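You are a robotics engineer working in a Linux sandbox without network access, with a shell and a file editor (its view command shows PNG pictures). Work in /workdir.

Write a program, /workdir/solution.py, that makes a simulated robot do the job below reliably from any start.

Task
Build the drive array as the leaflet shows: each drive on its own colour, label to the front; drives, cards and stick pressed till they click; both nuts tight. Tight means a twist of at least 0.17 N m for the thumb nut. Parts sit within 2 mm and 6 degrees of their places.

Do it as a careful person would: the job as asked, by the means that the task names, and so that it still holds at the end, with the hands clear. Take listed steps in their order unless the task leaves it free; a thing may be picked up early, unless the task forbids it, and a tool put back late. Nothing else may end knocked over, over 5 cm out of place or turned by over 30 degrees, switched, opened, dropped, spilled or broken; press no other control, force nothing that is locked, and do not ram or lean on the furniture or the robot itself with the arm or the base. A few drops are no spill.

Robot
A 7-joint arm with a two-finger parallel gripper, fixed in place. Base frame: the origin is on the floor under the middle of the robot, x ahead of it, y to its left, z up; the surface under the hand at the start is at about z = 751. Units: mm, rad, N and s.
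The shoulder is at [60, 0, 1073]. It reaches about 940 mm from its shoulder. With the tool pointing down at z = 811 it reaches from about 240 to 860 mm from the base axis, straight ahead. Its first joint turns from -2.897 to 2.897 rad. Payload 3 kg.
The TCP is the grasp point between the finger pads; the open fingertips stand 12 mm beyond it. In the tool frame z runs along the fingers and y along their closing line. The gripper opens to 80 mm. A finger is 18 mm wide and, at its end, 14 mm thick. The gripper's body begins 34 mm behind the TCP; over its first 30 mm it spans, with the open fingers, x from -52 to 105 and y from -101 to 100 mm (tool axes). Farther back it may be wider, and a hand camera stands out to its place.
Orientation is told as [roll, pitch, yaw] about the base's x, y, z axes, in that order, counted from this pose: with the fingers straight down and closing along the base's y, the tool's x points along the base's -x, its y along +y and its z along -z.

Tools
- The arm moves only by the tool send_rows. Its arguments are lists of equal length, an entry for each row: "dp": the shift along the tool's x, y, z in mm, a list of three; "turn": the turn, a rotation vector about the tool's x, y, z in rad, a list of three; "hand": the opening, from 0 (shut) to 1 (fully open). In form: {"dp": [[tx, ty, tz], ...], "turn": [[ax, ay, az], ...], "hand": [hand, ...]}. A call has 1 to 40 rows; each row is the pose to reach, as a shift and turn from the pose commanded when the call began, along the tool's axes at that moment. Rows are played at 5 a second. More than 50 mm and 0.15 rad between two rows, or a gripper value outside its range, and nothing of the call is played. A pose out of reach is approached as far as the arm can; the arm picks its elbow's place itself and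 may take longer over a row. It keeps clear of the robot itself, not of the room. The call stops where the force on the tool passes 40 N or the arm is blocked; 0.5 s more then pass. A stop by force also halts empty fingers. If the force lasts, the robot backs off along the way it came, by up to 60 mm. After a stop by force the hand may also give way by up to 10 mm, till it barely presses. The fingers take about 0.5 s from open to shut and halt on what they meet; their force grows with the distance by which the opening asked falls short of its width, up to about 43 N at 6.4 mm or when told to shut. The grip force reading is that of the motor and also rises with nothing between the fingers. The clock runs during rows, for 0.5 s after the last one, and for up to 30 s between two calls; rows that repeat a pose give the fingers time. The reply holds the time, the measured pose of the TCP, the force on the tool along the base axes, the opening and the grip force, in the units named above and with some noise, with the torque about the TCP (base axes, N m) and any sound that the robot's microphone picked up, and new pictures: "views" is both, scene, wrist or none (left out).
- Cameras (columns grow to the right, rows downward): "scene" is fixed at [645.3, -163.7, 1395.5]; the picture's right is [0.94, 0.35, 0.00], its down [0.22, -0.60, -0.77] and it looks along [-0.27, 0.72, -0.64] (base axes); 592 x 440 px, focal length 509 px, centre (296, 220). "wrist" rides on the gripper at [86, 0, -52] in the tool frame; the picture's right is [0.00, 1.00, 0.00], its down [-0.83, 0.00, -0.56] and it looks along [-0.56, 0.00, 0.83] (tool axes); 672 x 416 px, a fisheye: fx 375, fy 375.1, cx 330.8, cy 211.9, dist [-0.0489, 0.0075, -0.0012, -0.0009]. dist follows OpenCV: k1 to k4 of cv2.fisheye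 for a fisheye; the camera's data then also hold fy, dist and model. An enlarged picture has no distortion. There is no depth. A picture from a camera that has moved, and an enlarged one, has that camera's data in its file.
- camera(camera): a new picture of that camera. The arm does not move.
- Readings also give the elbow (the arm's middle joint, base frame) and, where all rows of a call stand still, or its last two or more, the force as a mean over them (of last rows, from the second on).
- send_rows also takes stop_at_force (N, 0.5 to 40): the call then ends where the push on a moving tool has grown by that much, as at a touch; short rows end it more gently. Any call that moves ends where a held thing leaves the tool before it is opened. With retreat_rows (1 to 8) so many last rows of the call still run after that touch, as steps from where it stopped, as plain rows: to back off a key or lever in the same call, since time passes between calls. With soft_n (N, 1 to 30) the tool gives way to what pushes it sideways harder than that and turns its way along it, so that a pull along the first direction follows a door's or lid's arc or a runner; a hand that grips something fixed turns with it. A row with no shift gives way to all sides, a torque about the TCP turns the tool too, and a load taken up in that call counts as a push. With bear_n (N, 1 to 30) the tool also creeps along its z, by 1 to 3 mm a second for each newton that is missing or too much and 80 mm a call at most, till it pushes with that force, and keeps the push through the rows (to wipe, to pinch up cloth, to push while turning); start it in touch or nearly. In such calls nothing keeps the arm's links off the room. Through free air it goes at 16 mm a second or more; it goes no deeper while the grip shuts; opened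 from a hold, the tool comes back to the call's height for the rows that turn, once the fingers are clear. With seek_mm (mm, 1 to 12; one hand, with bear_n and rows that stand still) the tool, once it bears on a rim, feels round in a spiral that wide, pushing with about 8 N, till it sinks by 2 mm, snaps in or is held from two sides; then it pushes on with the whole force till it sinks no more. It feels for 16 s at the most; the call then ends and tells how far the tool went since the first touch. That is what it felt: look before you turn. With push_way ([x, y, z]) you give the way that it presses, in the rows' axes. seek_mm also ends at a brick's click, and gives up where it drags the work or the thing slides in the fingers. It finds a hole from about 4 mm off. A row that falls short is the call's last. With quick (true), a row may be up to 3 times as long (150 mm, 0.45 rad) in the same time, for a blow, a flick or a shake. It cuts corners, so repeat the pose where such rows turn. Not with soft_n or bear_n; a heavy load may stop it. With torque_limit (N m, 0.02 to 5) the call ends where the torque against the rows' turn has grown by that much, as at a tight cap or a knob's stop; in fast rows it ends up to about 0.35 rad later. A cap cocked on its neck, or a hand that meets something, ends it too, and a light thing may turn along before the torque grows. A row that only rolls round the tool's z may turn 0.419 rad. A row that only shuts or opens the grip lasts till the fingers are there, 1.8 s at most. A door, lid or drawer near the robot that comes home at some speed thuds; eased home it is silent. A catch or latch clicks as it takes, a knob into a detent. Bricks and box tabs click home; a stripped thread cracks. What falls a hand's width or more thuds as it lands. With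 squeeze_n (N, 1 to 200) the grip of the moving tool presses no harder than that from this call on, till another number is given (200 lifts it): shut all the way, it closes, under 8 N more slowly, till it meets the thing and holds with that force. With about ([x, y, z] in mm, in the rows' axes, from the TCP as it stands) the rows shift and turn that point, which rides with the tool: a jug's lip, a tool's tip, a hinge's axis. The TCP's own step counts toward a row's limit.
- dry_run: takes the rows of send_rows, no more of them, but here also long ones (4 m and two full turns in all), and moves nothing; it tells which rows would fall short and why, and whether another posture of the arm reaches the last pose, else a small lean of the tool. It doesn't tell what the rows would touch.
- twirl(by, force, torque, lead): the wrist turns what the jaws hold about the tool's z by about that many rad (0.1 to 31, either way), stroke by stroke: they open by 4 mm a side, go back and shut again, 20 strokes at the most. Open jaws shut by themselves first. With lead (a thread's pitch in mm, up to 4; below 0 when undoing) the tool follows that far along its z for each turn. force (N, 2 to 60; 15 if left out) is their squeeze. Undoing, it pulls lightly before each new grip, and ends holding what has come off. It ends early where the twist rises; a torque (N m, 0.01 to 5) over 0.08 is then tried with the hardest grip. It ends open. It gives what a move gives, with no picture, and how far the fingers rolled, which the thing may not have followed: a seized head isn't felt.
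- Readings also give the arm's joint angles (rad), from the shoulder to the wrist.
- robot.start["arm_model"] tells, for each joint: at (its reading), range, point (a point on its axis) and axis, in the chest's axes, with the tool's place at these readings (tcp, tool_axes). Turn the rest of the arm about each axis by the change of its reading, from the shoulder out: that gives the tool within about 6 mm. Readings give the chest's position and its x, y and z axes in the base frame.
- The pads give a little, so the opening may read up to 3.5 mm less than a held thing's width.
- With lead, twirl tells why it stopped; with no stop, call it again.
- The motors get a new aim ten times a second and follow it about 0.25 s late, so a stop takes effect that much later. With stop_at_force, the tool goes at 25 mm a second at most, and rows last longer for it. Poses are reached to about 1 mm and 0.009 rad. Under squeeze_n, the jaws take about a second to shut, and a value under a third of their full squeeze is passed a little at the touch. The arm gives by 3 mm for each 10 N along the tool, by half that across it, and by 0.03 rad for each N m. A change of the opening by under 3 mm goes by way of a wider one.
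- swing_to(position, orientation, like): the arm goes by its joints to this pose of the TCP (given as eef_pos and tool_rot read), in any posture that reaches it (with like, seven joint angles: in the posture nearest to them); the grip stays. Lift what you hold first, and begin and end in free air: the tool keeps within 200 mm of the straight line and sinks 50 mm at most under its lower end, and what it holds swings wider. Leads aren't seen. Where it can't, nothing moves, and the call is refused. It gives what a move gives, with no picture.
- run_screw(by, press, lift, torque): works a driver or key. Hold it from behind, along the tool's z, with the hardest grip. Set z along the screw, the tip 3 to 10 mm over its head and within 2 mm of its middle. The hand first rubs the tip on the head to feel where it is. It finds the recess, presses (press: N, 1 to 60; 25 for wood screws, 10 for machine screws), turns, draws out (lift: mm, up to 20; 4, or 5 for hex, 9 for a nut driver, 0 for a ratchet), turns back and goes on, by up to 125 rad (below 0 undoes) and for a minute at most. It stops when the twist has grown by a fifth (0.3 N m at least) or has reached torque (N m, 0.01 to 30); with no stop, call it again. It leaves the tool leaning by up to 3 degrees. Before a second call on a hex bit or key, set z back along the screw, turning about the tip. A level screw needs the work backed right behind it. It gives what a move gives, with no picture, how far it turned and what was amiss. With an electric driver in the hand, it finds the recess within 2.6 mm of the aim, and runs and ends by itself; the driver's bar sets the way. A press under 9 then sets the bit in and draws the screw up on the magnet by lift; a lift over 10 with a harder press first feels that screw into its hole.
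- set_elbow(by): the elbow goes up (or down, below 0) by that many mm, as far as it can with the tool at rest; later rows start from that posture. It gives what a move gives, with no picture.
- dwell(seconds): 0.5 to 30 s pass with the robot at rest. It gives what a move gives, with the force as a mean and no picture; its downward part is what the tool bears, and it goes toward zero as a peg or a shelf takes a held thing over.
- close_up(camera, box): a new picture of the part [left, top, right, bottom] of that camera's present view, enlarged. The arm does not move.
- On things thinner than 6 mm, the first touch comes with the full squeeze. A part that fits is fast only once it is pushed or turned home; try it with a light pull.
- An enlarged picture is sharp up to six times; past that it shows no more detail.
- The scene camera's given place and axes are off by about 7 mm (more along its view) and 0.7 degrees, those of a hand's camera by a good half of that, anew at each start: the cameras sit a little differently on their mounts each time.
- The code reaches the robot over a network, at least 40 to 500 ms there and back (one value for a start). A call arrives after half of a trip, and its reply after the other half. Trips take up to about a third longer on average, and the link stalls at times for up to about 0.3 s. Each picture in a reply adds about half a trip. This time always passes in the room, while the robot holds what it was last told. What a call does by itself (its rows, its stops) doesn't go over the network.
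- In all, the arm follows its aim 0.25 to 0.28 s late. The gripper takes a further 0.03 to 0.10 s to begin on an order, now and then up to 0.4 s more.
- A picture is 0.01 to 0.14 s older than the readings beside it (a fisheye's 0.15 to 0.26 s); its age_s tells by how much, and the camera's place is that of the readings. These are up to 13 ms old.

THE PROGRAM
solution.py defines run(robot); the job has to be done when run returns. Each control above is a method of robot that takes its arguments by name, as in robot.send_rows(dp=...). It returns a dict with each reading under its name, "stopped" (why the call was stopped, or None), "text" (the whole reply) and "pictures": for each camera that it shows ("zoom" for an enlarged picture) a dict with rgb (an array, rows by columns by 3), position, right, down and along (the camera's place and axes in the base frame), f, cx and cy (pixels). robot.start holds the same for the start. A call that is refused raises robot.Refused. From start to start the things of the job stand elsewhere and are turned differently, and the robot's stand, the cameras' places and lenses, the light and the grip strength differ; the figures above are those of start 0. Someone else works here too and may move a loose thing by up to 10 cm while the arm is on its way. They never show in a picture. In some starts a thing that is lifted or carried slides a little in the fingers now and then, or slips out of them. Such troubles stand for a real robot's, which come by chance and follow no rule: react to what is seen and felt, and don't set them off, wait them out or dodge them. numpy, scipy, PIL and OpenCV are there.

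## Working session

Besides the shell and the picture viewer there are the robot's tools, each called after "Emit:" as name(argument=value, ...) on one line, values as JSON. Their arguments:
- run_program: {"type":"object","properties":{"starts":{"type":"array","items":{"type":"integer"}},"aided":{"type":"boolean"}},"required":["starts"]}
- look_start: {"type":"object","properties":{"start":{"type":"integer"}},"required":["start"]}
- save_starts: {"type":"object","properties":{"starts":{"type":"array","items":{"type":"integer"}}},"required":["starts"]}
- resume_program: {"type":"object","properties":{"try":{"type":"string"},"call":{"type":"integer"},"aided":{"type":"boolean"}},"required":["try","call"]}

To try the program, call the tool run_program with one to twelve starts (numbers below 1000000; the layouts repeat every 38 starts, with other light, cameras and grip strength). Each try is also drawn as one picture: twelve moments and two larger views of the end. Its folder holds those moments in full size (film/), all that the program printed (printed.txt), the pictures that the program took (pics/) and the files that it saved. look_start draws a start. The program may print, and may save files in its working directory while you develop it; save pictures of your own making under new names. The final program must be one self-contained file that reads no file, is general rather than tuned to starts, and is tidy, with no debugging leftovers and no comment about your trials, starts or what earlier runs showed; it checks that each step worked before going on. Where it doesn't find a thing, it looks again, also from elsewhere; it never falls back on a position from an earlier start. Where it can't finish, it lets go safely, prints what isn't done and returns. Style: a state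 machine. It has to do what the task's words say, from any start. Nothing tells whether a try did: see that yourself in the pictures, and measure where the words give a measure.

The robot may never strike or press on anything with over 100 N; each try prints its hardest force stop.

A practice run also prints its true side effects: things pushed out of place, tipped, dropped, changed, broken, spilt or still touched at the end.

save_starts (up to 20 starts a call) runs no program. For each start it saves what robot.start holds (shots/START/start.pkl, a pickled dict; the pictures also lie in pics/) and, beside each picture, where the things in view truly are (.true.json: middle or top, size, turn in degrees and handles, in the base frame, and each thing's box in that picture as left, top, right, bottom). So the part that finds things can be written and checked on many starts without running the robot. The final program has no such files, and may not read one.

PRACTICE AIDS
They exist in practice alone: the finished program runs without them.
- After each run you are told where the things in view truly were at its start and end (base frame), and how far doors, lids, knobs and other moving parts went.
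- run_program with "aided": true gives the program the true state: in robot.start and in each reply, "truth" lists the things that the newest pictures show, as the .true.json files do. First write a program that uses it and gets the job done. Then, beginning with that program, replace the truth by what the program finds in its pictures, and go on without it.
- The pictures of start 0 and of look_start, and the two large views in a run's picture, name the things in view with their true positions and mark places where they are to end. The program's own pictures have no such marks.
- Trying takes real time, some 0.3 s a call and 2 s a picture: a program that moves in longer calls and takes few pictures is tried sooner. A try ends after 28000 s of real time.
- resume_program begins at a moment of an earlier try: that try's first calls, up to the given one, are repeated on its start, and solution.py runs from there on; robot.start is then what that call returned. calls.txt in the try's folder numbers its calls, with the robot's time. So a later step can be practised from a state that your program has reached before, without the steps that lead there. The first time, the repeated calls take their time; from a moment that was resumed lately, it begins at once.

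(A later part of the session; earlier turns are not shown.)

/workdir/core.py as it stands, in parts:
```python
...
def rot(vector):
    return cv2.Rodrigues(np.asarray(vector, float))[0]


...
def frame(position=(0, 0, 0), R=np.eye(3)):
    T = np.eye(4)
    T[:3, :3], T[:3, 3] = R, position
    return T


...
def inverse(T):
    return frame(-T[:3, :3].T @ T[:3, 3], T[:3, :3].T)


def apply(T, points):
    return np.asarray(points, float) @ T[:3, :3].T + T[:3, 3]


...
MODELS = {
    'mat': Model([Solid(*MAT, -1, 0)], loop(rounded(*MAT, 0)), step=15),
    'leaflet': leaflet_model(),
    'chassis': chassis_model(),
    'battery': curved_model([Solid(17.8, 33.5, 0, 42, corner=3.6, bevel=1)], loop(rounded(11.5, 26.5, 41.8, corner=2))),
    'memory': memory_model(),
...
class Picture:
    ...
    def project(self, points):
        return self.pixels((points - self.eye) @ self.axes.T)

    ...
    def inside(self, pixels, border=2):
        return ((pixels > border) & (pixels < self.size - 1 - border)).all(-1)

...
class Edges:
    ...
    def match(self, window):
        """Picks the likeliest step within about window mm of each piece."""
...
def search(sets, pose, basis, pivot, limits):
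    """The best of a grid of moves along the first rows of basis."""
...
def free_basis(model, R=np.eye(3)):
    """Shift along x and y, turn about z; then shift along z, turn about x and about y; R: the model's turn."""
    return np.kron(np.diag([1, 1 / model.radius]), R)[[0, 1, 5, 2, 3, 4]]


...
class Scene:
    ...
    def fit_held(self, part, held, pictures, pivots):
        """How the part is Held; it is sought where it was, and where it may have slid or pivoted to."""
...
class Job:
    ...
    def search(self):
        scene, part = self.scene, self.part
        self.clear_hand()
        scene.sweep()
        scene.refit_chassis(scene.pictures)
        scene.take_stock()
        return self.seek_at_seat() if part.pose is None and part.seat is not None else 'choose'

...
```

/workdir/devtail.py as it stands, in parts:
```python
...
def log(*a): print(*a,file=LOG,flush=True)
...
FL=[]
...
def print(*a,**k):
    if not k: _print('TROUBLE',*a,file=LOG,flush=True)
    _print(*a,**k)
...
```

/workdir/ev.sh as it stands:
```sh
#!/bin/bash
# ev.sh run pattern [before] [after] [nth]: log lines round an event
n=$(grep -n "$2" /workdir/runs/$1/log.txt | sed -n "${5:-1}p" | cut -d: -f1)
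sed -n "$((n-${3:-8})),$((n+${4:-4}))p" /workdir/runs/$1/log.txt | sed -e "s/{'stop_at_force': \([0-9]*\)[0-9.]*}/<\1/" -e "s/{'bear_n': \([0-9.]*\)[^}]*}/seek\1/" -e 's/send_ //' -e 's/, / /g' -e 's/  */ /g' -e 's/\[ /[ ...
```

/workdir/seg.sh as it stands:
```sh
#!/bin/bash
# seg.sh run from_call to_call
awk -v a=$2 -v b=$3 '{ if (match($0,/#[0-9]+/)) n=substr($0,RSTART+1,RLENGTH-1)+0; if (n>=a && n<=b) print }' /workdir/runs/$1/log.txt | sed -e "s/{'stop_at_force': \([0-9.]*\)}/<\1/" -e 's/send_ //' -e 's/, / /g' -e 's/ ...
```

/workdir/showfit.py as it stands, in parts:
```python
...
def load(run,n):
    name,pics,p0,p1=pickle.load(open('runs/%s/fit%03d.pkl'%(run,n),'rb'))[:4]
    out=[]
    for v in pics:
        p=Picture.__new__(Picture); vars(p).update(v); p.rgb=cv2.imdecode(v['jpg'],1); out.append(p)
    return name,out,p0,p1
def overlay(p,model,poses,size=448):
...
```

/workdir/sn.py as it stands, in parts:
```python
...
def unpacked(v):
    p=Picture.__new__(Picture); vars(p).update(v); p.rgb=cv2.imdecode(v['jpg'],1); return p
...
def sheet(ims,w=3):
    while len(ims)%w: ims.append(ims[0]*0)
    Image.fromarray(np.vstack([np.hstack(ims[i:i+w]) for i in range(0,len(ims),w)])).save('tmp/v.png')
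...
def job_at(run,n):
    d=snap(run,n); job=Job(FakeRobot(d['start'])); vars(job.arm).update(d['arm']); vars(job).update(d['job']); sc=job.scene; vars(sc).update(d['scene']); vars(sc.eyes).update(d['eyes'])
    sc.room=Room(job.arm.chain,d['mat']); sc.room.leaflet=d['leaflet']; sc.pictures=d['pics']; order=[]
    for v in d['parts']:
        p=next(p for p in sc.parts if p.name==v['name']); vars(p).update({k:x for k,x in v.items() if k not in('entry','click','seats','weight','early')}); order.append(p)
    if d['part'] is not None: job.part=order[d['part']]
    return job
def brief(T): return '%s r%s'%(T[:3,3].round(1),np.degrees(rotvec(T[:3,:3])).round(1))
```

View /workdir/tmp/v.png

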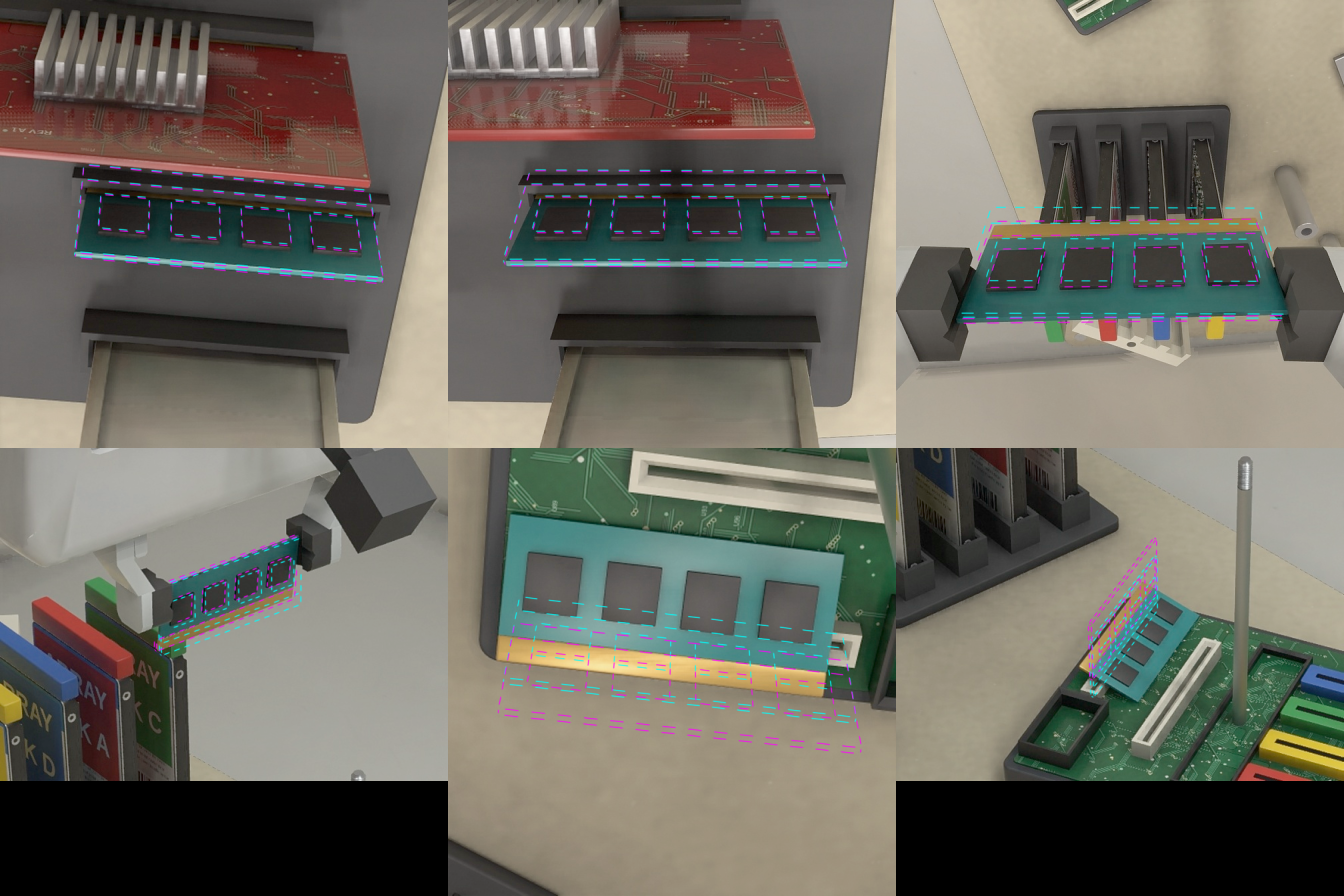

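```bash
cd /workdir && cat > t41.py <<'EOF'
from sn import *
import sys,core
_fit=core.fit; FL=[]
def spy(*a,**k):
    f=_fit(*a,**k); FL.append(f); return f
core.fit=spy
run='035_start53'
job=job_at(run,76); sc=job.scene; part=job.part
for n in (3,4):
    name,pics,p0,p1=load(run,n); held=inverse(pics[0].carrier)@p0
    FL.clear(); r=sc.fit_held(part,held,pics,[0,.14,-.14,.28,-.28])
    for f in sorted(FL,key=lambda f:-f.quality)[:4]: print(n,'%.2f'%f.quality,brief(inverse(p0)@f.pose))
    best=max((_fit(pics,part.model,p0@frame((0,0,25),rot([0,a,0]))@frame((dx,0,-25+dz)),free_basis(part.model)[[0,3,5,1,2,4]],[2,2,2],[2]*6) for a in np.radians([0,-5,-10,-15]) for dx in(-2,0,2) for dz in(-2,0,2)),key=lambda f:f.quality)
    print('free',best.quality,brief(inverse(p0)@best.pose),apply(inverse(p0)@best.pose,(0,0,25.5)))
sheet([overlay(p,part.model,[best.pose],660) for p in pics],2)
EOF
python3 t41.py; grep -h -A12 "locate memory" runs/035_*/log.txt runs/033_*/log.txt | grep "plan\|held memory" | sed 's/  */ /g' | cut -c1-140
```

```text
3 0.59 [ 2.9 -0.2  1.1] r[-0.2 -5.9  0.2]
3 0.56 [ 3.1 -0.1  1.3] r[-0.2 -7.   0.2]
3 0.55 [ 3.7 -0.1  2.1] r[ -0.2 -12.3   0.2]
3 0.52 [-3.3 -0.1 -1.8] r[-0.1 15.5  0. ]
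free 0.9262964969766957 [3.  0.  1.6] r[-0.1 -9.   2.4] [-0.96  0.   26.81]
4 0.85 [ 4.5 -0.3  0.5] r[-1.  -8.8  1. ]
4 0.60 [ 4.5 -0.3  0.1] r[-0.4 -6.1  0.4]
4 0.58 [ 4.1 -0.1  0.8] r[-0.4 -7.3  0.4]
4 0.51 [ 3.6 -0.2  0.2] r[-0.1 -4.   0.1]
free 0.8916775830072908 [ 4.6 -0.1  0.4] r[-0.  -8.6  2.5] [ 0.75 -0.19 25.65]
 plan 1.6 w68 lean0 pad [ 0. 0. 25.5] [80. 76.] True z14 
 fit 3 held memory q0.58 [109, 33] d [ 2.9 -0.2 1.1] r[-0.2 -5.9 0.2] nom q0.45 [ 0.1 -0.2 -0.1] s0.16
 plan 3.0 w4 lean45 pad [ 0. -28. 21.] [18. 12.] True z14 
 fit 3 held memory q0.94 [28, 98] d [-0.5 -0.1 0.1] r[0.4 0.4 0.2] nom q0.93 [-0.6 -0.1 0.1] SURE s0.26
 plan 2.5 w4 lean21 pad [ 0. -28. 21.] [18. 12.] True z14 
 fit 11 held memory q0.95 [30, 96] d [0. 0.1 0.2] r[0.2 0.5 0.1] nom q0.95 [0. 0.1 0.2] SURE s0.21
 plan 1.4 w68 lean0 pad [ 0. 0. 22.] [80. 76.] True z15 
 fit 3 held memory q0.99 [108, 26] d [0.6 0.3 0.1] r[ 0.2 0.2 -0.3] nom q0.99 [0.6 0.3 0.1] SURE s0.16
 plan 1.4 w68 lean7 pad [ 0. 0. 22.] [80. 76.] True z14 
 fit 3 held memory q0.90 [48, 30] d [ 0.5 0. -0.2] r[ 0.3 -0.2 -0.6] nom q0.90 [ 0.5 0. -0.2] SURE s0.14
 plan 3.0 w4 lean28 pad [ 0. -28. 24.5] [18. 12.] True z14 
 fit 15 held memory q0.89 [29, 101] d [ 0.2 1.8 -1.7] r[ 0.3 -0.3 -0. ] nom q0.58 [-0.1 -0. -0.7] SURE s0.30
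 plan 1.1 w68 lean0 pad [ 0. 0. 22.] [80. 76.] True z14 
 fit 3 held memory q0.87 [71, 70] d [0.2 0.1 0.6] r[-0. 0.3 0.4] nom q0.87 [0.2 0.1 0.6] SURE s0.13
 plan 1.6 w68 lean0 pad [ 0. 0. 22.] [77. 76.] True z14 
 fit 3 held memory q0.79 [64, 38] d [-1.6 -0.1 1.1] r[-0.1 -0. 0. ] nom q0.64 [ 0.4 -0.2 0.1] SURE s0.12
 plan 1.5 w68 lean0 pad [ 0. 0. 22.] [80. 76.] True z14 
 fit 8 held memory q0.91 [71, 97] d [ 0.3 -0.2 0. ] r[-0. -0.3 -0.2] nom q0.91 [ 0.3 -0.1 0. ] SURE s0.10
 plan 1.9 w68 lean7 pad [ 0. 0. 22.] [73.5 76. ] True z14 
 fit 11 held memory q0.82 [40] d [-0.2 -0. 1.2] r[-0.1 1.3 0. ] nom q0.32 [ 0.2 -0.1 0.6] s0.75
 plan 1.3 w68 lean7 pad [ 0. 0. 22.] [80. 76.] True z14 
 fit 3 held memory q1.00 [28, 60] d [-0.8 -0.1 0.7] r[ 0.2 0.5 -0. ] nom q0.81 [-1. -0. 0.2] SURE s0.09
 plan 1.1 w68 lean0 pad [ 0. 0. 22.] [80. 76.] True z14 
 fit 3 held memory q0.86 [48, 38] d [-0.6 0.4 0.3] r[0.3 0.4 0. ] nom q0.86 [-0.6 0.4 0.3] SURE s0.12
 plan 1.8 w68 lean7 pad [ 0. 0. 25.5] [77. 76.] True z14 
 fit 4 held memory q0.92 [48] d [ 1.2 -0.1 0.1] r[ 0.1 -0.8 -0.1] nom q0.92 [ 1.2 -0.1 0.1] s0.58
 plan 1.5 w68 lean7 pad [ 0. 0. 22.] [80. 76.] True z14 
 fit 4 held memory q0.76 [40, 43] d [-0.4 0.2 -0.2] r[ 0.4 0.5 -0.2] nom q0.76 [-0.4 0.2 -0.2] SURE s0.23
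 plan 1.1 w68 lean0 pad [ 0. 0. 22.] [80. 76.] True z14 
 fit 4 held memory q0.97 [76] d [ 0. -0.1 -0.4] r[-0.1 1.7 0.1] nom q0.97 [ 0. -0.1 -0.4] s0.34
 plan 1.9 w68 lean7 pad [ 0. 0. 22.] [80. 76.] True z14 
 fit 4 held memory q0.94 [40, 23] d [-0.8 0.1 0.4] r[ 0.3 1.3 -0.2] nom q0.94 [-0.8 0.1 0.4] SURE s0.31
 plan 2.5 w68 lean7 pad [ 0. 0. 25.5] [77. 76.] True z14 
 fit 4 held memory q1.00 [28] d [-0.5 0.2 0.5] r[ 0.4 1.5 -0.2] nom q1.00 [-0.5 0.2 0.5] s0.93
 plan 3.4 w4 lean36 pad [ 0. -28. 21.] [18. 12.] True z14 
 fit 12 held memory q0.87 [28, 105] d [-0.1 0.6 -0. ] r[-2.1 -0.2 0.2] nom q0.87 [-0.1 0.6 -0. ] SURE s0.24
 plan 1.1 w68 lean0 pad [ 0. 0. 22.] [80. 76.] True z14 
 fit 4 held memory q0.84 [48, 54] d [-0.7 0. -0.4] r[0. 1.3 0.3] nom q0.84 [-0.7 0. -0.4] SURE s0.10
 plan 1.3 w68 lean7 pad [ 0. 0. 22.] [80. 76.] True z14 
 fit 4 held memory q0.78 [9] d [ -1.8 -0. -10. ] r[-0. 0.3 -0.1] nom q0.75 [-0.1 0. -0.8] s0.98
 plan 1.1 w68 lean0 pad [ 0. 0. 22.] [80. 76.] True z14 
 fit 4 held memory q0.99 [92] d [0. 0.2 0.8] r[ 0.3 0. -0.1] nom q0.99 [0. 0.2 0.8] s0.31
 plan 1.3 w68 lean0 pad [ 0. 0. 22.] [80. 76.] True z14 
 fit 4 held memory q0.98 [76, 26] d [-0.9 0.1 0.2] r[-0.3 2.5 0.4] nom q0.98 [-0.9 0.1 0.2] SURE s0.26
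```

View /workdir/tmp/v.png

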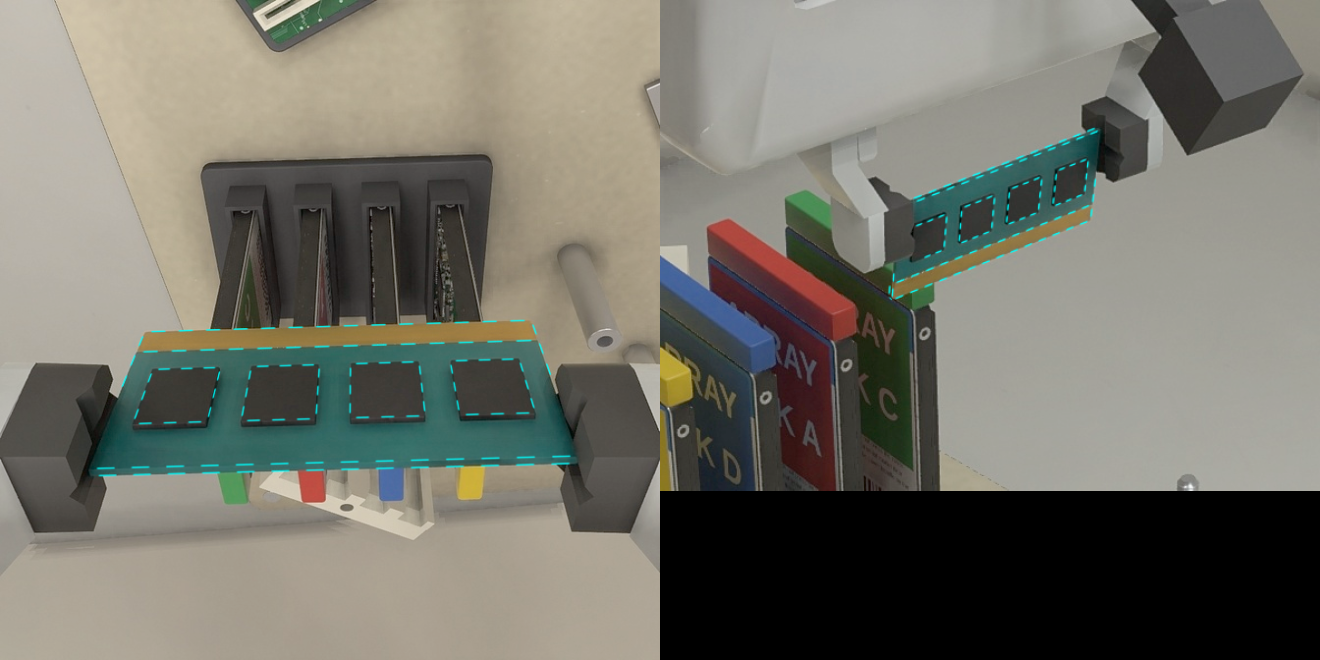

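```bash
cd /workdir && ./ev.sh 035_start53 "left the fingers" 8 75; ls runs/035_start53/wide* runs/035_start61/wide* runs/035_start67/wide*
```

```text
 #1000 8 F [-0.01 -0.03 0.08] o 38.6 
 #1005 3 F [0.0 0.1 -0.22] o 23.0 
#1005 lift (2792s)
 HELD #1006 lift thumb nut [-0.1 -0.4 0.2 0. 80.7]
 fit 152 held nut q0.81 [56 22] d [-0.1 1.5 1.1] r[1.4 -0.2 -0.] nom q0.76 [-0.1 0.2 0.2] SURE s0.20
#1009 carry (2796s)
 TRUTH #1010 carry thumb nut [384. 123. 762.] 136.0 171
 #1010 11 <8 F [-0.2 -0.4 -0.1] o 0.0 heard: thud | stopped in row 9: the held thing left the tool
TROUBLE second thumb nut: it has left the fingers
#1010 lost (2799s)
#1011 search (2800s)
 fit 153 chassis q0.84 [8 16 23 35 22 28] d [-0.6 1.3 0.] r[-0. -0. 0.1] 72 71 70 84 s0.09
#1033 choose (2831s)
#1033 locate second thumb nut (2831s)
 fit 154 loose nut q0.72 [76 80 79] d [0.7 0. 0.] r[-0.5 -1.1 -2.2] s0.08
 fit 155 loose nut q0.49 [56 56 56] d [1.6 0.1 0.1] r[-0.3 0.5 -0.] s0.15
 fit 156 loose nut q0.49 [56 56 56] d [-1.6 -0.1 0.1] r[0.3 -0.5 -0.] s0.15
 fit 157 loose nut q0.72 [76 80 79] d [-0.7 -0. 0.] r[0.5 1.1 -2.2] s0.08
 fit 158 loose nut q0.68 [79 79 80] d [0.1 0.1 0.] r[0.4 -0.4 0.5] s0.08
 fit 159 loose nut q0.51 [57 58 56] d [2. -0. -0.] r[0.1 0.3 0.5] s0.16
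 fit 160 loose nut q0.51 [57 58 56] d [-2. 0. -0.] r[-0.1 -0.3 0.5] s0.16
 fit 161 loose nut q0.68 [79 79 80] d [-0.1 -0.1 0.] r[-0.4 0.4 0.5] s0.08
 fit 162 loose nut q0.68 [80] d [0.2 -0.1 0.] r[-0.2 -0.1 2.4] s0.11
 fit 163 loose nut q0.70 [80] d [0.1 -0.2 0.] r[-0.4 -0.2 1.9] s0.12
 fit 164 loose nut q0.78 [72 72] d [0. -0.2 0.] r[-1.1 -0.2 4.9] s0.07
 fit 165 loose nut q0.74 [80] d [-0.2 0. 0.] r[-0.4 0.2 0.4] s0.10
 plan 9.5 w13 lean60 pad [0. -1.3 -3.5] [27. 27.] False z12 
#1049 pick (2861s)
 #1050 3 F [0.21 0.24 -0.02] o 26.6 
 #1051 8 F [-0.06 0.18 -0.14] o 26.6 
 #1056 3 F [-0.07 0.12 0.5] o 13.5 
#1056 lift (2865s)
 HELD #1057 lift thumb nut [0.1 0.5 0.5 172. 24.9]
 fit 166 held nut q0.87 [42 26] d [-0.1 1.4 -1.8] r[6. -0.2 -0.] nom q0.51 [-0. 0. 0.] SURE s0.36
#1060 carry (2869s)
 HELD #1062 carry thumb nut [-0.1 0.5 1. 119. 19.]
 HELD #1063 carry thumb nut [-0.6 0.3 0.7 85. -1.1]
#1063 examine (2877s)
 fit 167 held nut q0.81 [38 61] d [0.2 1.4 -0.7] r[7.7 0. -0.] nom q0.58 [0.1 -0.1 -0.3] SURE s0.19
#1066 park (2882s)
 TRUTH #1067 park thumb nut [186. 472. 774.] -147.0 81
 #1067 swing 0 F [0.2 1.2 0.4] o 13.6 rel [-0. -174.6 -0.1] r[-0. -0.2 -0.1] heard: thud
 TRUTH #1068 park thumb nut [148. 460. 764.] 13.0 90
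 #1068 10 <5 F [0.3 -0.1 -0.2] o 0.0 rel [-0.2 -174.5 0.2] r[-0. -0.1 -0.2] stopped in row 1: the held thing left the tool
TROUBLE second thumb nut: it has left the fingers
#1068 lost (2886s)
#1069 search (2887s)
 fit 168 chassis q0.89 [11 8 20 15 33 25 28] d [-0.1 0.4 0.] r[0. 0. 0.1] 71 71 71 89 s0.08
#1090 choose (2914s)
TROUBLE second thumb nut: it was not found
#1090 search (2914s)
 fit 169 chassis q0.79 [12 13 30 43 23 33 20] d [0.2 -0.2 -0.] r[0. 0. -0.2] 72 72 73 79 s0.08
#1112 choose (2943s)
TROUBLE second thumb nut: it was not found
#1112 search (2943s)
 fit 170 chassis q0.88 [8 19 27 15 28 25 15] d [0.4 0.1 0.] r[0. -0. -0.2] 67 67 66 87 s0.08
#1133 choose (2973s)
TROUBLE second thumb nut: it was not found
#1133 give_up (2973s)
TROUBLE Not done: second thumb nut
runs/035_start53/wide1033.pkl
runs/035_start53/wide1090.pkl
runs/035_start53/wide1112.pkl
runs/035_start53/wide1133.pkl
runs/035_start61/wide1005.pkl
runs/035_start61/wide134.pkl
runs/035_start61/wide167.pkl
runs/035_start61/wide200.pkl
runs/035_start61/wide234.pkl
runs/035_start61/wide863.pkl
runs/035_start61/wide942.pkl
runs/035_start61/wide963.pkl
runs/035_start61/wide984.pkl
runs/035_start67/wide119.pkl
runs/035_start67/wide140.pkl
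runs/035_start67/wide162.pkl
runs/035_start67/wide578.pkl
runs/035_start67/wide864.pkl
runs/035_start67/wide98.pkl
```

```bash
cd /workdir && ./ev.sh 035_start61 "left the fingers" 5 30; echo; ./ev.sh 035_start61 "top plate: it has left" 5 6;  echo; ./ev.sh 035_start61 "nut: it is not where" 8 12; grep "TRUTH.*nut" runs/035_start61/log.txt
```

```text
 fit 10 held battery q1.00 [63 9] d [0.1 0.2 0.2] r[0.4 -0.1 0.2] nom q1.00 [0.1 0.2 0.2] s0.23
#110 carry (455s)
 TRUTH #112 carry purple cache battery [293. -437. 773.] -147.0 180
 TRUTH #112 carry thumb nut [271. -405. 764.] -131.0 90
 #112 swing 0 F [2.3 1.6 -1.8] o 0.1 heard: thud | stopped: the held thing left the tool
TROUBLE purple battery: it has left the fingers
#112 lost (463s)
#113 search (463s)
 fit 11 chassis q0.93 [279 249 248 265 250] d [0.1 -0. -0.] r[-0. -0. 0.2] 89 89 90 92 s0.03
#134 choose (538s)
#134 locate purple battery (538s)
 fit 12 loose battery q0.54 [83 85 83] d [0. 0.6 0.3] r[-0.3 -0. -0.2] s0.08
 fit 13 loose battery q0.96 [70 71 70] d [0. -0.8 -0.3] r[-0.1 -0.3 -0.1] s0.06
 fit 14 loose battery q0.96 [70 71 70] d [-0. 0.8 -0.3] r[0.1 0.3 -0.1] s0.06
 fit 15 loose battery q0.54 [83 85 83] d [-0. -0.6 0.3] r[0.3 0. -0.2] s0.08
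 fit 16 loose battery q0.57 [83 85 83] d [-0. 0. 0.] r[0. 0.1 0.] s0.08
 fit 17 loose battery q0.95 [70 71 70] d [-0. 0. -0.] r[-0.1 0.3 -0.2] s0.06
 fit 18 loose battery q0.95 [70 71 70] d [0. -0. -0.] r[0.1 -0.3 -0.2] s0.06
 fit 19 loose battery q0.57 [83 85 83] d [0. -0. 0.] r[-0. -0.1 0.] s0.08
 fit 20 loose battery q1.00 [68] d [0.1 0.3 -0.] r[-0. 0.2 -0.3] s0.11

#834 lift (2267s)
 HELD #835 lift top plate [0. -0. 0.1 0. -0.4]
 fit 143 held plate q0.81 [108 92] d [0.2 0.1 0.1] r[-0. 0.1 -0.] nom q0.79 [0.2 0.1 0.1] SURE s0.10
#838 carry (2273s)
 #839 11 <8 F [-0.1 -0.2 0.6] o 0.1 stopped in row 6: the held thing left the tool
TROUBLE top plate: it has left the fingers
#839 lost (2276s)
#840 search (2277s)
 fit 144 chassis q0.72 [54 59 27 41 15] d [-0.1 0.6 0.] r[0. 0. 0.1] 73 73 73 71 s0.07

#908 check (2396s)
 fit 159 seated plate q1.00 [29 13] d [0.3 -0.1 -1.1] r[-0. 0.1 -0.1] 99 36 25 29 s0.35
#912 choose (2399s)
#912 locate second thumb nut (2409s)
 fit 160 loose nut q0.43 [76 78 80] d [2. 0.2 -0.1] r[1. -1.1 0.] s0.10
 fit 161 loose nut q0.45 [75 74 75] d [1.2 0. -2.1] r[0. -8.7 0.1] s0.10
 fit 162 loose nut q0.45 [75 74 75] d [-1.2 -0. -2.1] r[-0. 8.7 0.1] s0.10
 fit 163 loose nut q0.43 [76 78 80] d [-2. -0.2 -0.1] r[-1. 1.1 0.] s0.10
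TROUBLE second thumb nut: it is not where it was
#921 search (2426s)
 fit 164 chassis q0.73 [48 20 44 19 37 20] d [0.1 1.1 -0.] r[0. 0. -0.1] 68 68 68 72 s0.08
#942 choose (2460s)
TROUBLE second thumb nut: it was not found
#942 search (2460s)
 fit 165 chassis q0.74 [53 44 13 42 14] d [-0.4 -0.6 0.] r[-0. 0. 0.2] 67 66 66 74 s0.09
#963 choose (2500s)
TROUBLE second thumb nut: it was not found
    TRUTH #112 carry thumb nut [ 271. -405.  764.] -131.0 90
    TRUTH #1054 tighten thumb nut [ 330. -309.  899.] 175.0 0
    TRUTH #1060 tighten thumb nut [ 330. -309.  897.] 144.0 0
```

```bash
cd /workdir && cat > t42.py <<'EOF'
from sn import *
import sys
def wide(run,n): return [unpacked(v) for v in pickle.load(open('runs/%s/wide%d.pkl'%(run,n),'rb'))]
def crops(pics,c,r=45,size=220):
    out=[]
    for p in pics:
        q=p.project(np.array(c,float)); s=r*p.f[0]/np.linalg.norm(p.eye-c)
        if p.inside(q):
            A=np.array([[2*s/size,0,q[0]-s],[0,2*s/size,q[1]-s]]); out.append(cv2.warpAffine(p.rgb,A,(size,size),flags=cv2.INTER_CUBIC|cv2.WARP_INVERSE_MAP))
    return out
if __name__=='__main__':
    ims=crops(wide('035_start53',1090),[148,460,764])[:6]; ims+=[ims[0]*0]*(6-len(ims))
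    ims+=crops(wide('035_start61',942),[271,-405,764])[:6];  ims+=[ims[0]*0]*(12-len(ims))
    ims+=crops(wide('035_start67',98),[496,444,773],70)[:6];  ims+=[ims[0]*0]*(18-len(ims))
    for n in (160,):
        name,pics,p0,p1=load('035_start61',n); ims+=[overlay(p,MODELS[name],[p0,p1],220) for p in pics]
    sheet(ims,6)
EOF
python3 t42.py
```

```text
(no output)
```

View /workdir/tmp/v.png

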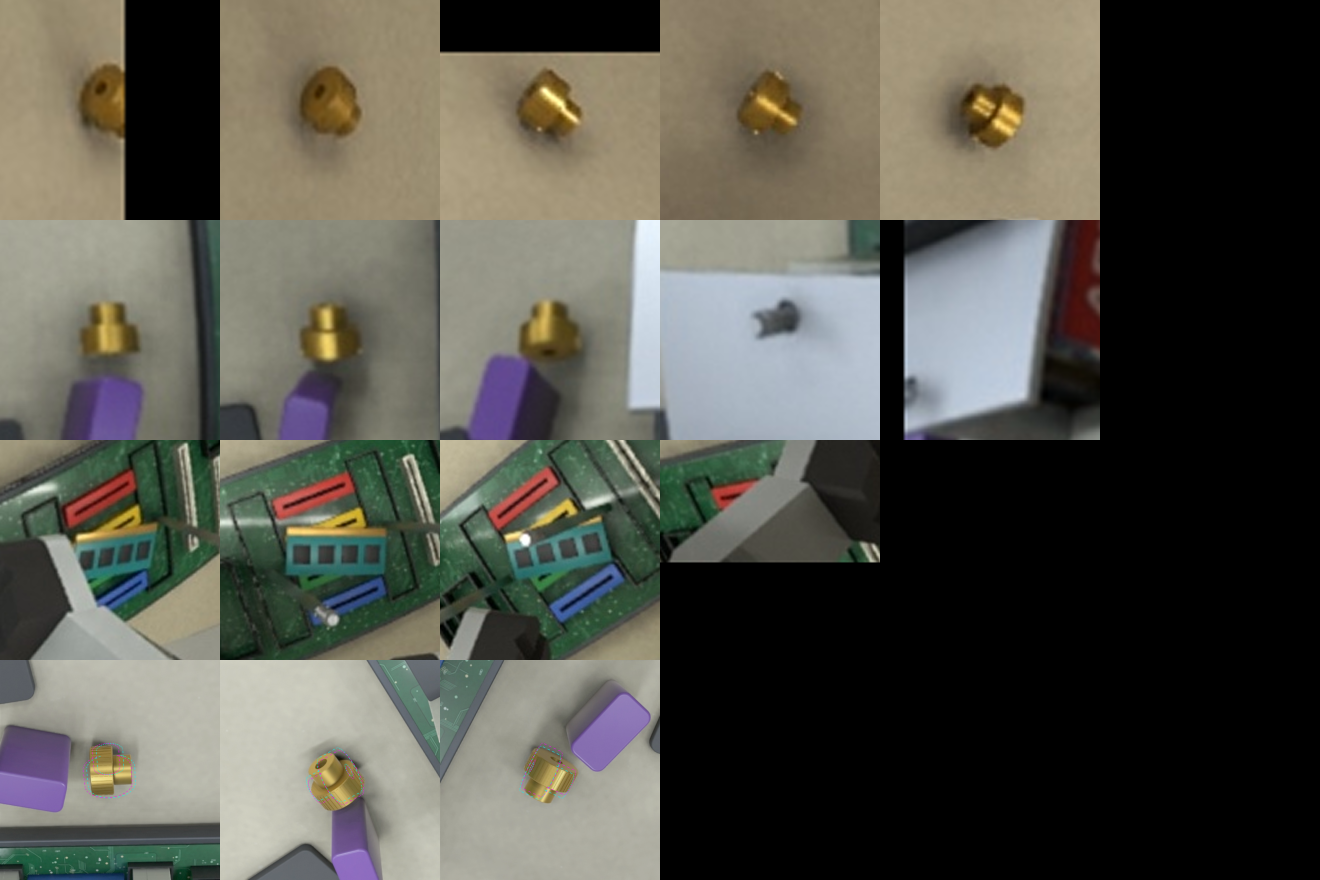

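```bash
cd /workdir && cat > t43.py <<'EOF'
import glob,re
for f in sorted(glob.glob('runs/0[23]*/log.txt')):
    L=open(f).read().split('\n'); state=''; part=''; tl=0
    for i,l in enumerate(L):
        m=re.match(r'#(\d+) pic\d+ (\w+) ?([a-z ]*)',l)
        if m:
            state=m[2]
            if state=='locate': part=m[3]
        m=re.search(r' t(\d+) F',l)
        if m:
            t=int(m[1])
            if state=='pick': tl=t
        if 'TROUBLE' in l and 'left the fingers' in l:
            ev=next(x for x in L[i::-1] if ' t' in x and ' F ' in x)
            tr=[re.sub(r'\s+',' ',x[x.index('['):]) for x in L[max(0,i-4):i+4] if 'TRUTH' in x]
            print(f[5:-8],part,state,'dt',t-tl,re.search(r'#\d+ (\w+ \d+)',ev)[1],(re.search(r'row \d+',ev) or [''])[0],tr[-2:])
EOF
python3 t43.py
```

```text
029_start10 top plate  carry dt 2 send_ 11 row 3 []
029_start10 second thumb nut  carry dt 4 send_ 11 row 5 ['[411. 528. 762.] -79.0 0']
029_start16 purple battery  carry dt 4 send_ 11 row 5 ['[430. 273. 769.] -80.0 90']
029_start21 second sleeve  carry dt 8 send_ 11  ['[131. 828. 780.] 151.0 0']
029_start24 second comb  carry dt 8 send_ 11 row 11 ['[141. 690. 800.] 42.0 90']
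029_start34 first comb  carry dt 9 swing 0  ['[222. 615. 782.] 143.0 0']
033_start41 purple battery  carry dt 14 send_ 11  ['[446. 353. 769.] 167.0 90']
033_start41 purple battery  carry dt 9 send_ 11 row 3 ['[451. 223. 773.] 89.0 0']
033_start41 fan  align dt 25 send_ 10 row 5 ['[428. 488. 796.] -44.0 0']
033_start41 top plate  carry dt 13 send_ 11 row 9 []
033_start41 first thumb nut  carry dt 13 send_ 11 row 10 ['[478. 558. 762.] -165.0 180']
033_start42 purple battery  carry dt 17 swing 0  ['[264. 318. 769.] -70.0 90']
033_start42 purple battery  carry dt 9 send_ 11 row 5 ['[210. 445. 769.] -1.0 90']
033_start42 purple battery  carry dt 20 swing 0  ['[190. 548. 764.] 21.0 85']
033_start42 dust filter  carry dt 10 send_ 11 row 5 ['[570. 276. 767.] -61.0 86']
033_start43 second thumb nut  carry dt 8 send_ 11 row 4 ['[349. 132. 762.] 170.0 0']
033_start46 dust filter  carry dt 14 swing 0  ['[530. 396. 762.] -51.0 77', '[510. 440. 788.] -51.0 9']
033_start52 memory card  align dt 29 send_ 10 row 10 []
035_start53 second thumb nut  carry dt 13 send_ 11 row 9 ['[384. 123. 762.] 136.0 171']
035_start53 second thumb nut  park dt 29 send_ 10 row 1 ['[186. 472. 774.] -147.0 81', '[148. 460. 764.] 13.0 90']
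035_start57 second thumb nut  carry dt 10 send_ 11 row 8 ['[378. 517. 762.] -26.0 0']
035_start61 purple battery  carry dt 15 swing 0  ['[ 293. -437. 773.] -147.0 180', '[ 271. -405. 764.] -131.0 90']
035_start61 top plate  carry dt 9 send_ 11 row 6 []
035_start66 first thumb nut  lift dt 3 send_ 8 row 3 []
035_start67 memory card  carry dt 16 swing 0  []
```

```bash
cd /workdir && ./seg.sh 035_start53 305 345; ./ev.sh 035_start57 "locate red controller" 0 32;
```

```text
 #305 16 <30 F [-2.2 -3.2 4.2] o 0.1 tcp [-4.1 -0.8 77.8] left 1.8 STOP
TROUBLE red controller card: it cannot be pressed home
#305 locate red controller card (938s)
 fit 39 loose card q0.84 [56] d [0.8 2.7 0.] r[0.1 -0.2 -1.9] s0.52
 fit 40 loose card q0.68 [56 46] d [0. 0. 0.] r[-0. -0. 0.] s0.34
 fit 41 loose card q0.61 [46] d [-0.1 -0.3 -0.] r[0.1 -0.2 0.6] s0.83
 plan 1.0 w2 lean14 pad [0. 31.4 40.] [15.6 9.6] True z14 turn0 4.72
#313 pick (964s)
 #314 3 F [0.07 -0.02 -0.12] o 15.8 
 #315 8 F [0.04 -0.06 0.04] o 15.8 
 #320 3 F [-1.87 0.22 0.58] o 1.2 
#320 lift (973s)
 HELD #321 lift red controller card [-4.1 -1.1 -3.5 3. 0.]
 #321 5 <5 F [-1.8 -1.4 0.4] o 1.2 STOP
TROUBLE red controller card: it did not come free of its holder
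#324 locate red controller card (983s)
 fit 42 loose card q0.85 [74] d [-1.9 -3.8 -0.] r[-0.5 -0.1 2.3] s0.65
 fit 43 loose card q0.78 [74 46] d [0.6 0.1 0.1] r[-0.7 -0.6 -0.5] s0.36
 fit 44 loose card q0.84 [46] d [0.1 0.4 0.] r[-0.2 0.3 -0.7] s0.79
 plan 1.0 w2 lean14 pad [0. 31.4 40.] [15.6 9.6] True z14 turn0 5.72
#332 pick (1001s)
 #333 3 F [0.0 0.13 0.03] o 15.7 
 #334 8 F [-0.07 0.14 0.02] o 15.7 
 #339 3 F [1.88 0.61 0.3] o 1.1 
#339 lift (1011s)
 HELD #340 lift red controller card [-4.1 1.4 -3.3 2. -0.2]
 #340 5 <5 F [-1.0 -2.6 2.3] o 1.1 STOP
TROUBLE red controller card: it did not come free of its holder
#343 locate red controller card (1019s)
 fit 45 loose card q0.88 [85] d [0.4 0.2 -0.] r[-0.6 -0.9 0.1] s0.45
 fit 46 loose card q0.91 [85 46] d [0.4 -0.1 -0.3] r[-0.1 -0.2 -0.1] s0.27
 fit 47 loose card q0.73 [46] d [1.1 0.2 -0.] r[-0.1 -0.1 -1.] s0.81
 plan 1.0 w2 lean14 pad [0. 31.4 40.] [15.6 9.6] True z14 turn0 6.72
#130 locate red controller card (503s)
 fit 14 loose card q1.00 [73] d [-0.5 0.5 0.1] r[-0. 0.2 0.] s0.47
 fit 15 loose card q0.95 [73 46] d [0.5 -0.3 -0.] r[-0.4 -0.5 0.3] s0.28
 fit 16 loose card q0.97 [46] d [0.3 0.5 -0.] r[0.3 -0.3 0.] s0.82
 plan 1.0 w2 lean14 pad [0. 31.4 40.] [15.6 9.6] True z15 turn0 3.96
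#137 pick (526s)
 #138 3 F [0.12 0.15 0.05] o 16.2 
 #139 8 F [0.03 -0.03 -0.07] o 16.2 
 #144 3 F [0.37 -0.55 0.13] o 1.3 
#144 lift (533s)
 TRUTH #145 lift white dust filter [698. 313. 788.] -38.0 0
 HELD #145 lift red controller card [-3.6 -0. -1.1 0. 0.]
 fit 17 held card q0.94 [43 71] d [-0.6 -0. -0.6] r[0. 0.3 -0.2] nom q0.93 [-0.6 0. -0.5] SURE s0.25
#148 carry (542s)
#150 examine (553s)
 fit 18 held card q0.99 [43 77] d [-0.5 0.4 -0.6] r[0.2 0.1 -0.1] nom q0.93 [-0.5 0.2 -0.5] SURE s0.16
#153 align (562s)
 fit 19 chassis q0.98 [218] d [-0.6 0.4 0.] r[-0. 0. 0.] 65 96 96 98 s0.06
#157 insert (576s)
 #158 2 <5 F [0.0 -0.5 0.1] o 1.3 rel [0.2 0.3 21.8] r[-0.1 0.2 0.3] 
 #159 2 <5 F [0.1 0.1 -0.3] o 1.3 rel [0.3 0.4 15.9] r[-0.1 0.2 0.3] 
 #160 1 <5 F [0.0 0.0 0.0] o 1.3 rel [0. 0.3 11.] r[-0.1 0.2 0.3] 
 #161 8 <7 F [-1.3 -2.8 2.8] o 1.3 rel [0.2 -0.1 6.3] r[-0.2 0.2 0.3] 
 HELD #162 insert red controller card [-4.7 0.1 0.1 3. 0.2]
 #162 3 seek7.01 F [-0.18 -0.81 5.98] o 1.3 rel [1.1 0.7 1.] r[-0.8 0.9 0.7] went: [0.4 -1.6 -5.4]
 #163 9 <16 F [-4.0 -0.3 19.1] o 1.3 rel [0.6 0.9 0.6] r[-0.8 1. 0.6] heard: snap
#163 release (604s)
#165 check (609s)
 fit 20 seated card q0.76 [46 55] d [-0.2 -0. -1.6] r[-0.3 0.1 -0.5] 75 62 64 60 s0.23
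#169 choose (613s)
#169 locate dust filter (620s)
 fit 21 loose filter q0.99 [58] d [2.5 -0.3 -0.1] r[-0.1 -0. 0.4] s0.47
 fit 22 loose filter q0.99 [58 48] d [0.4 -0.1 0.1] r[-0.1 -0.4 -0.1] s0.15
```

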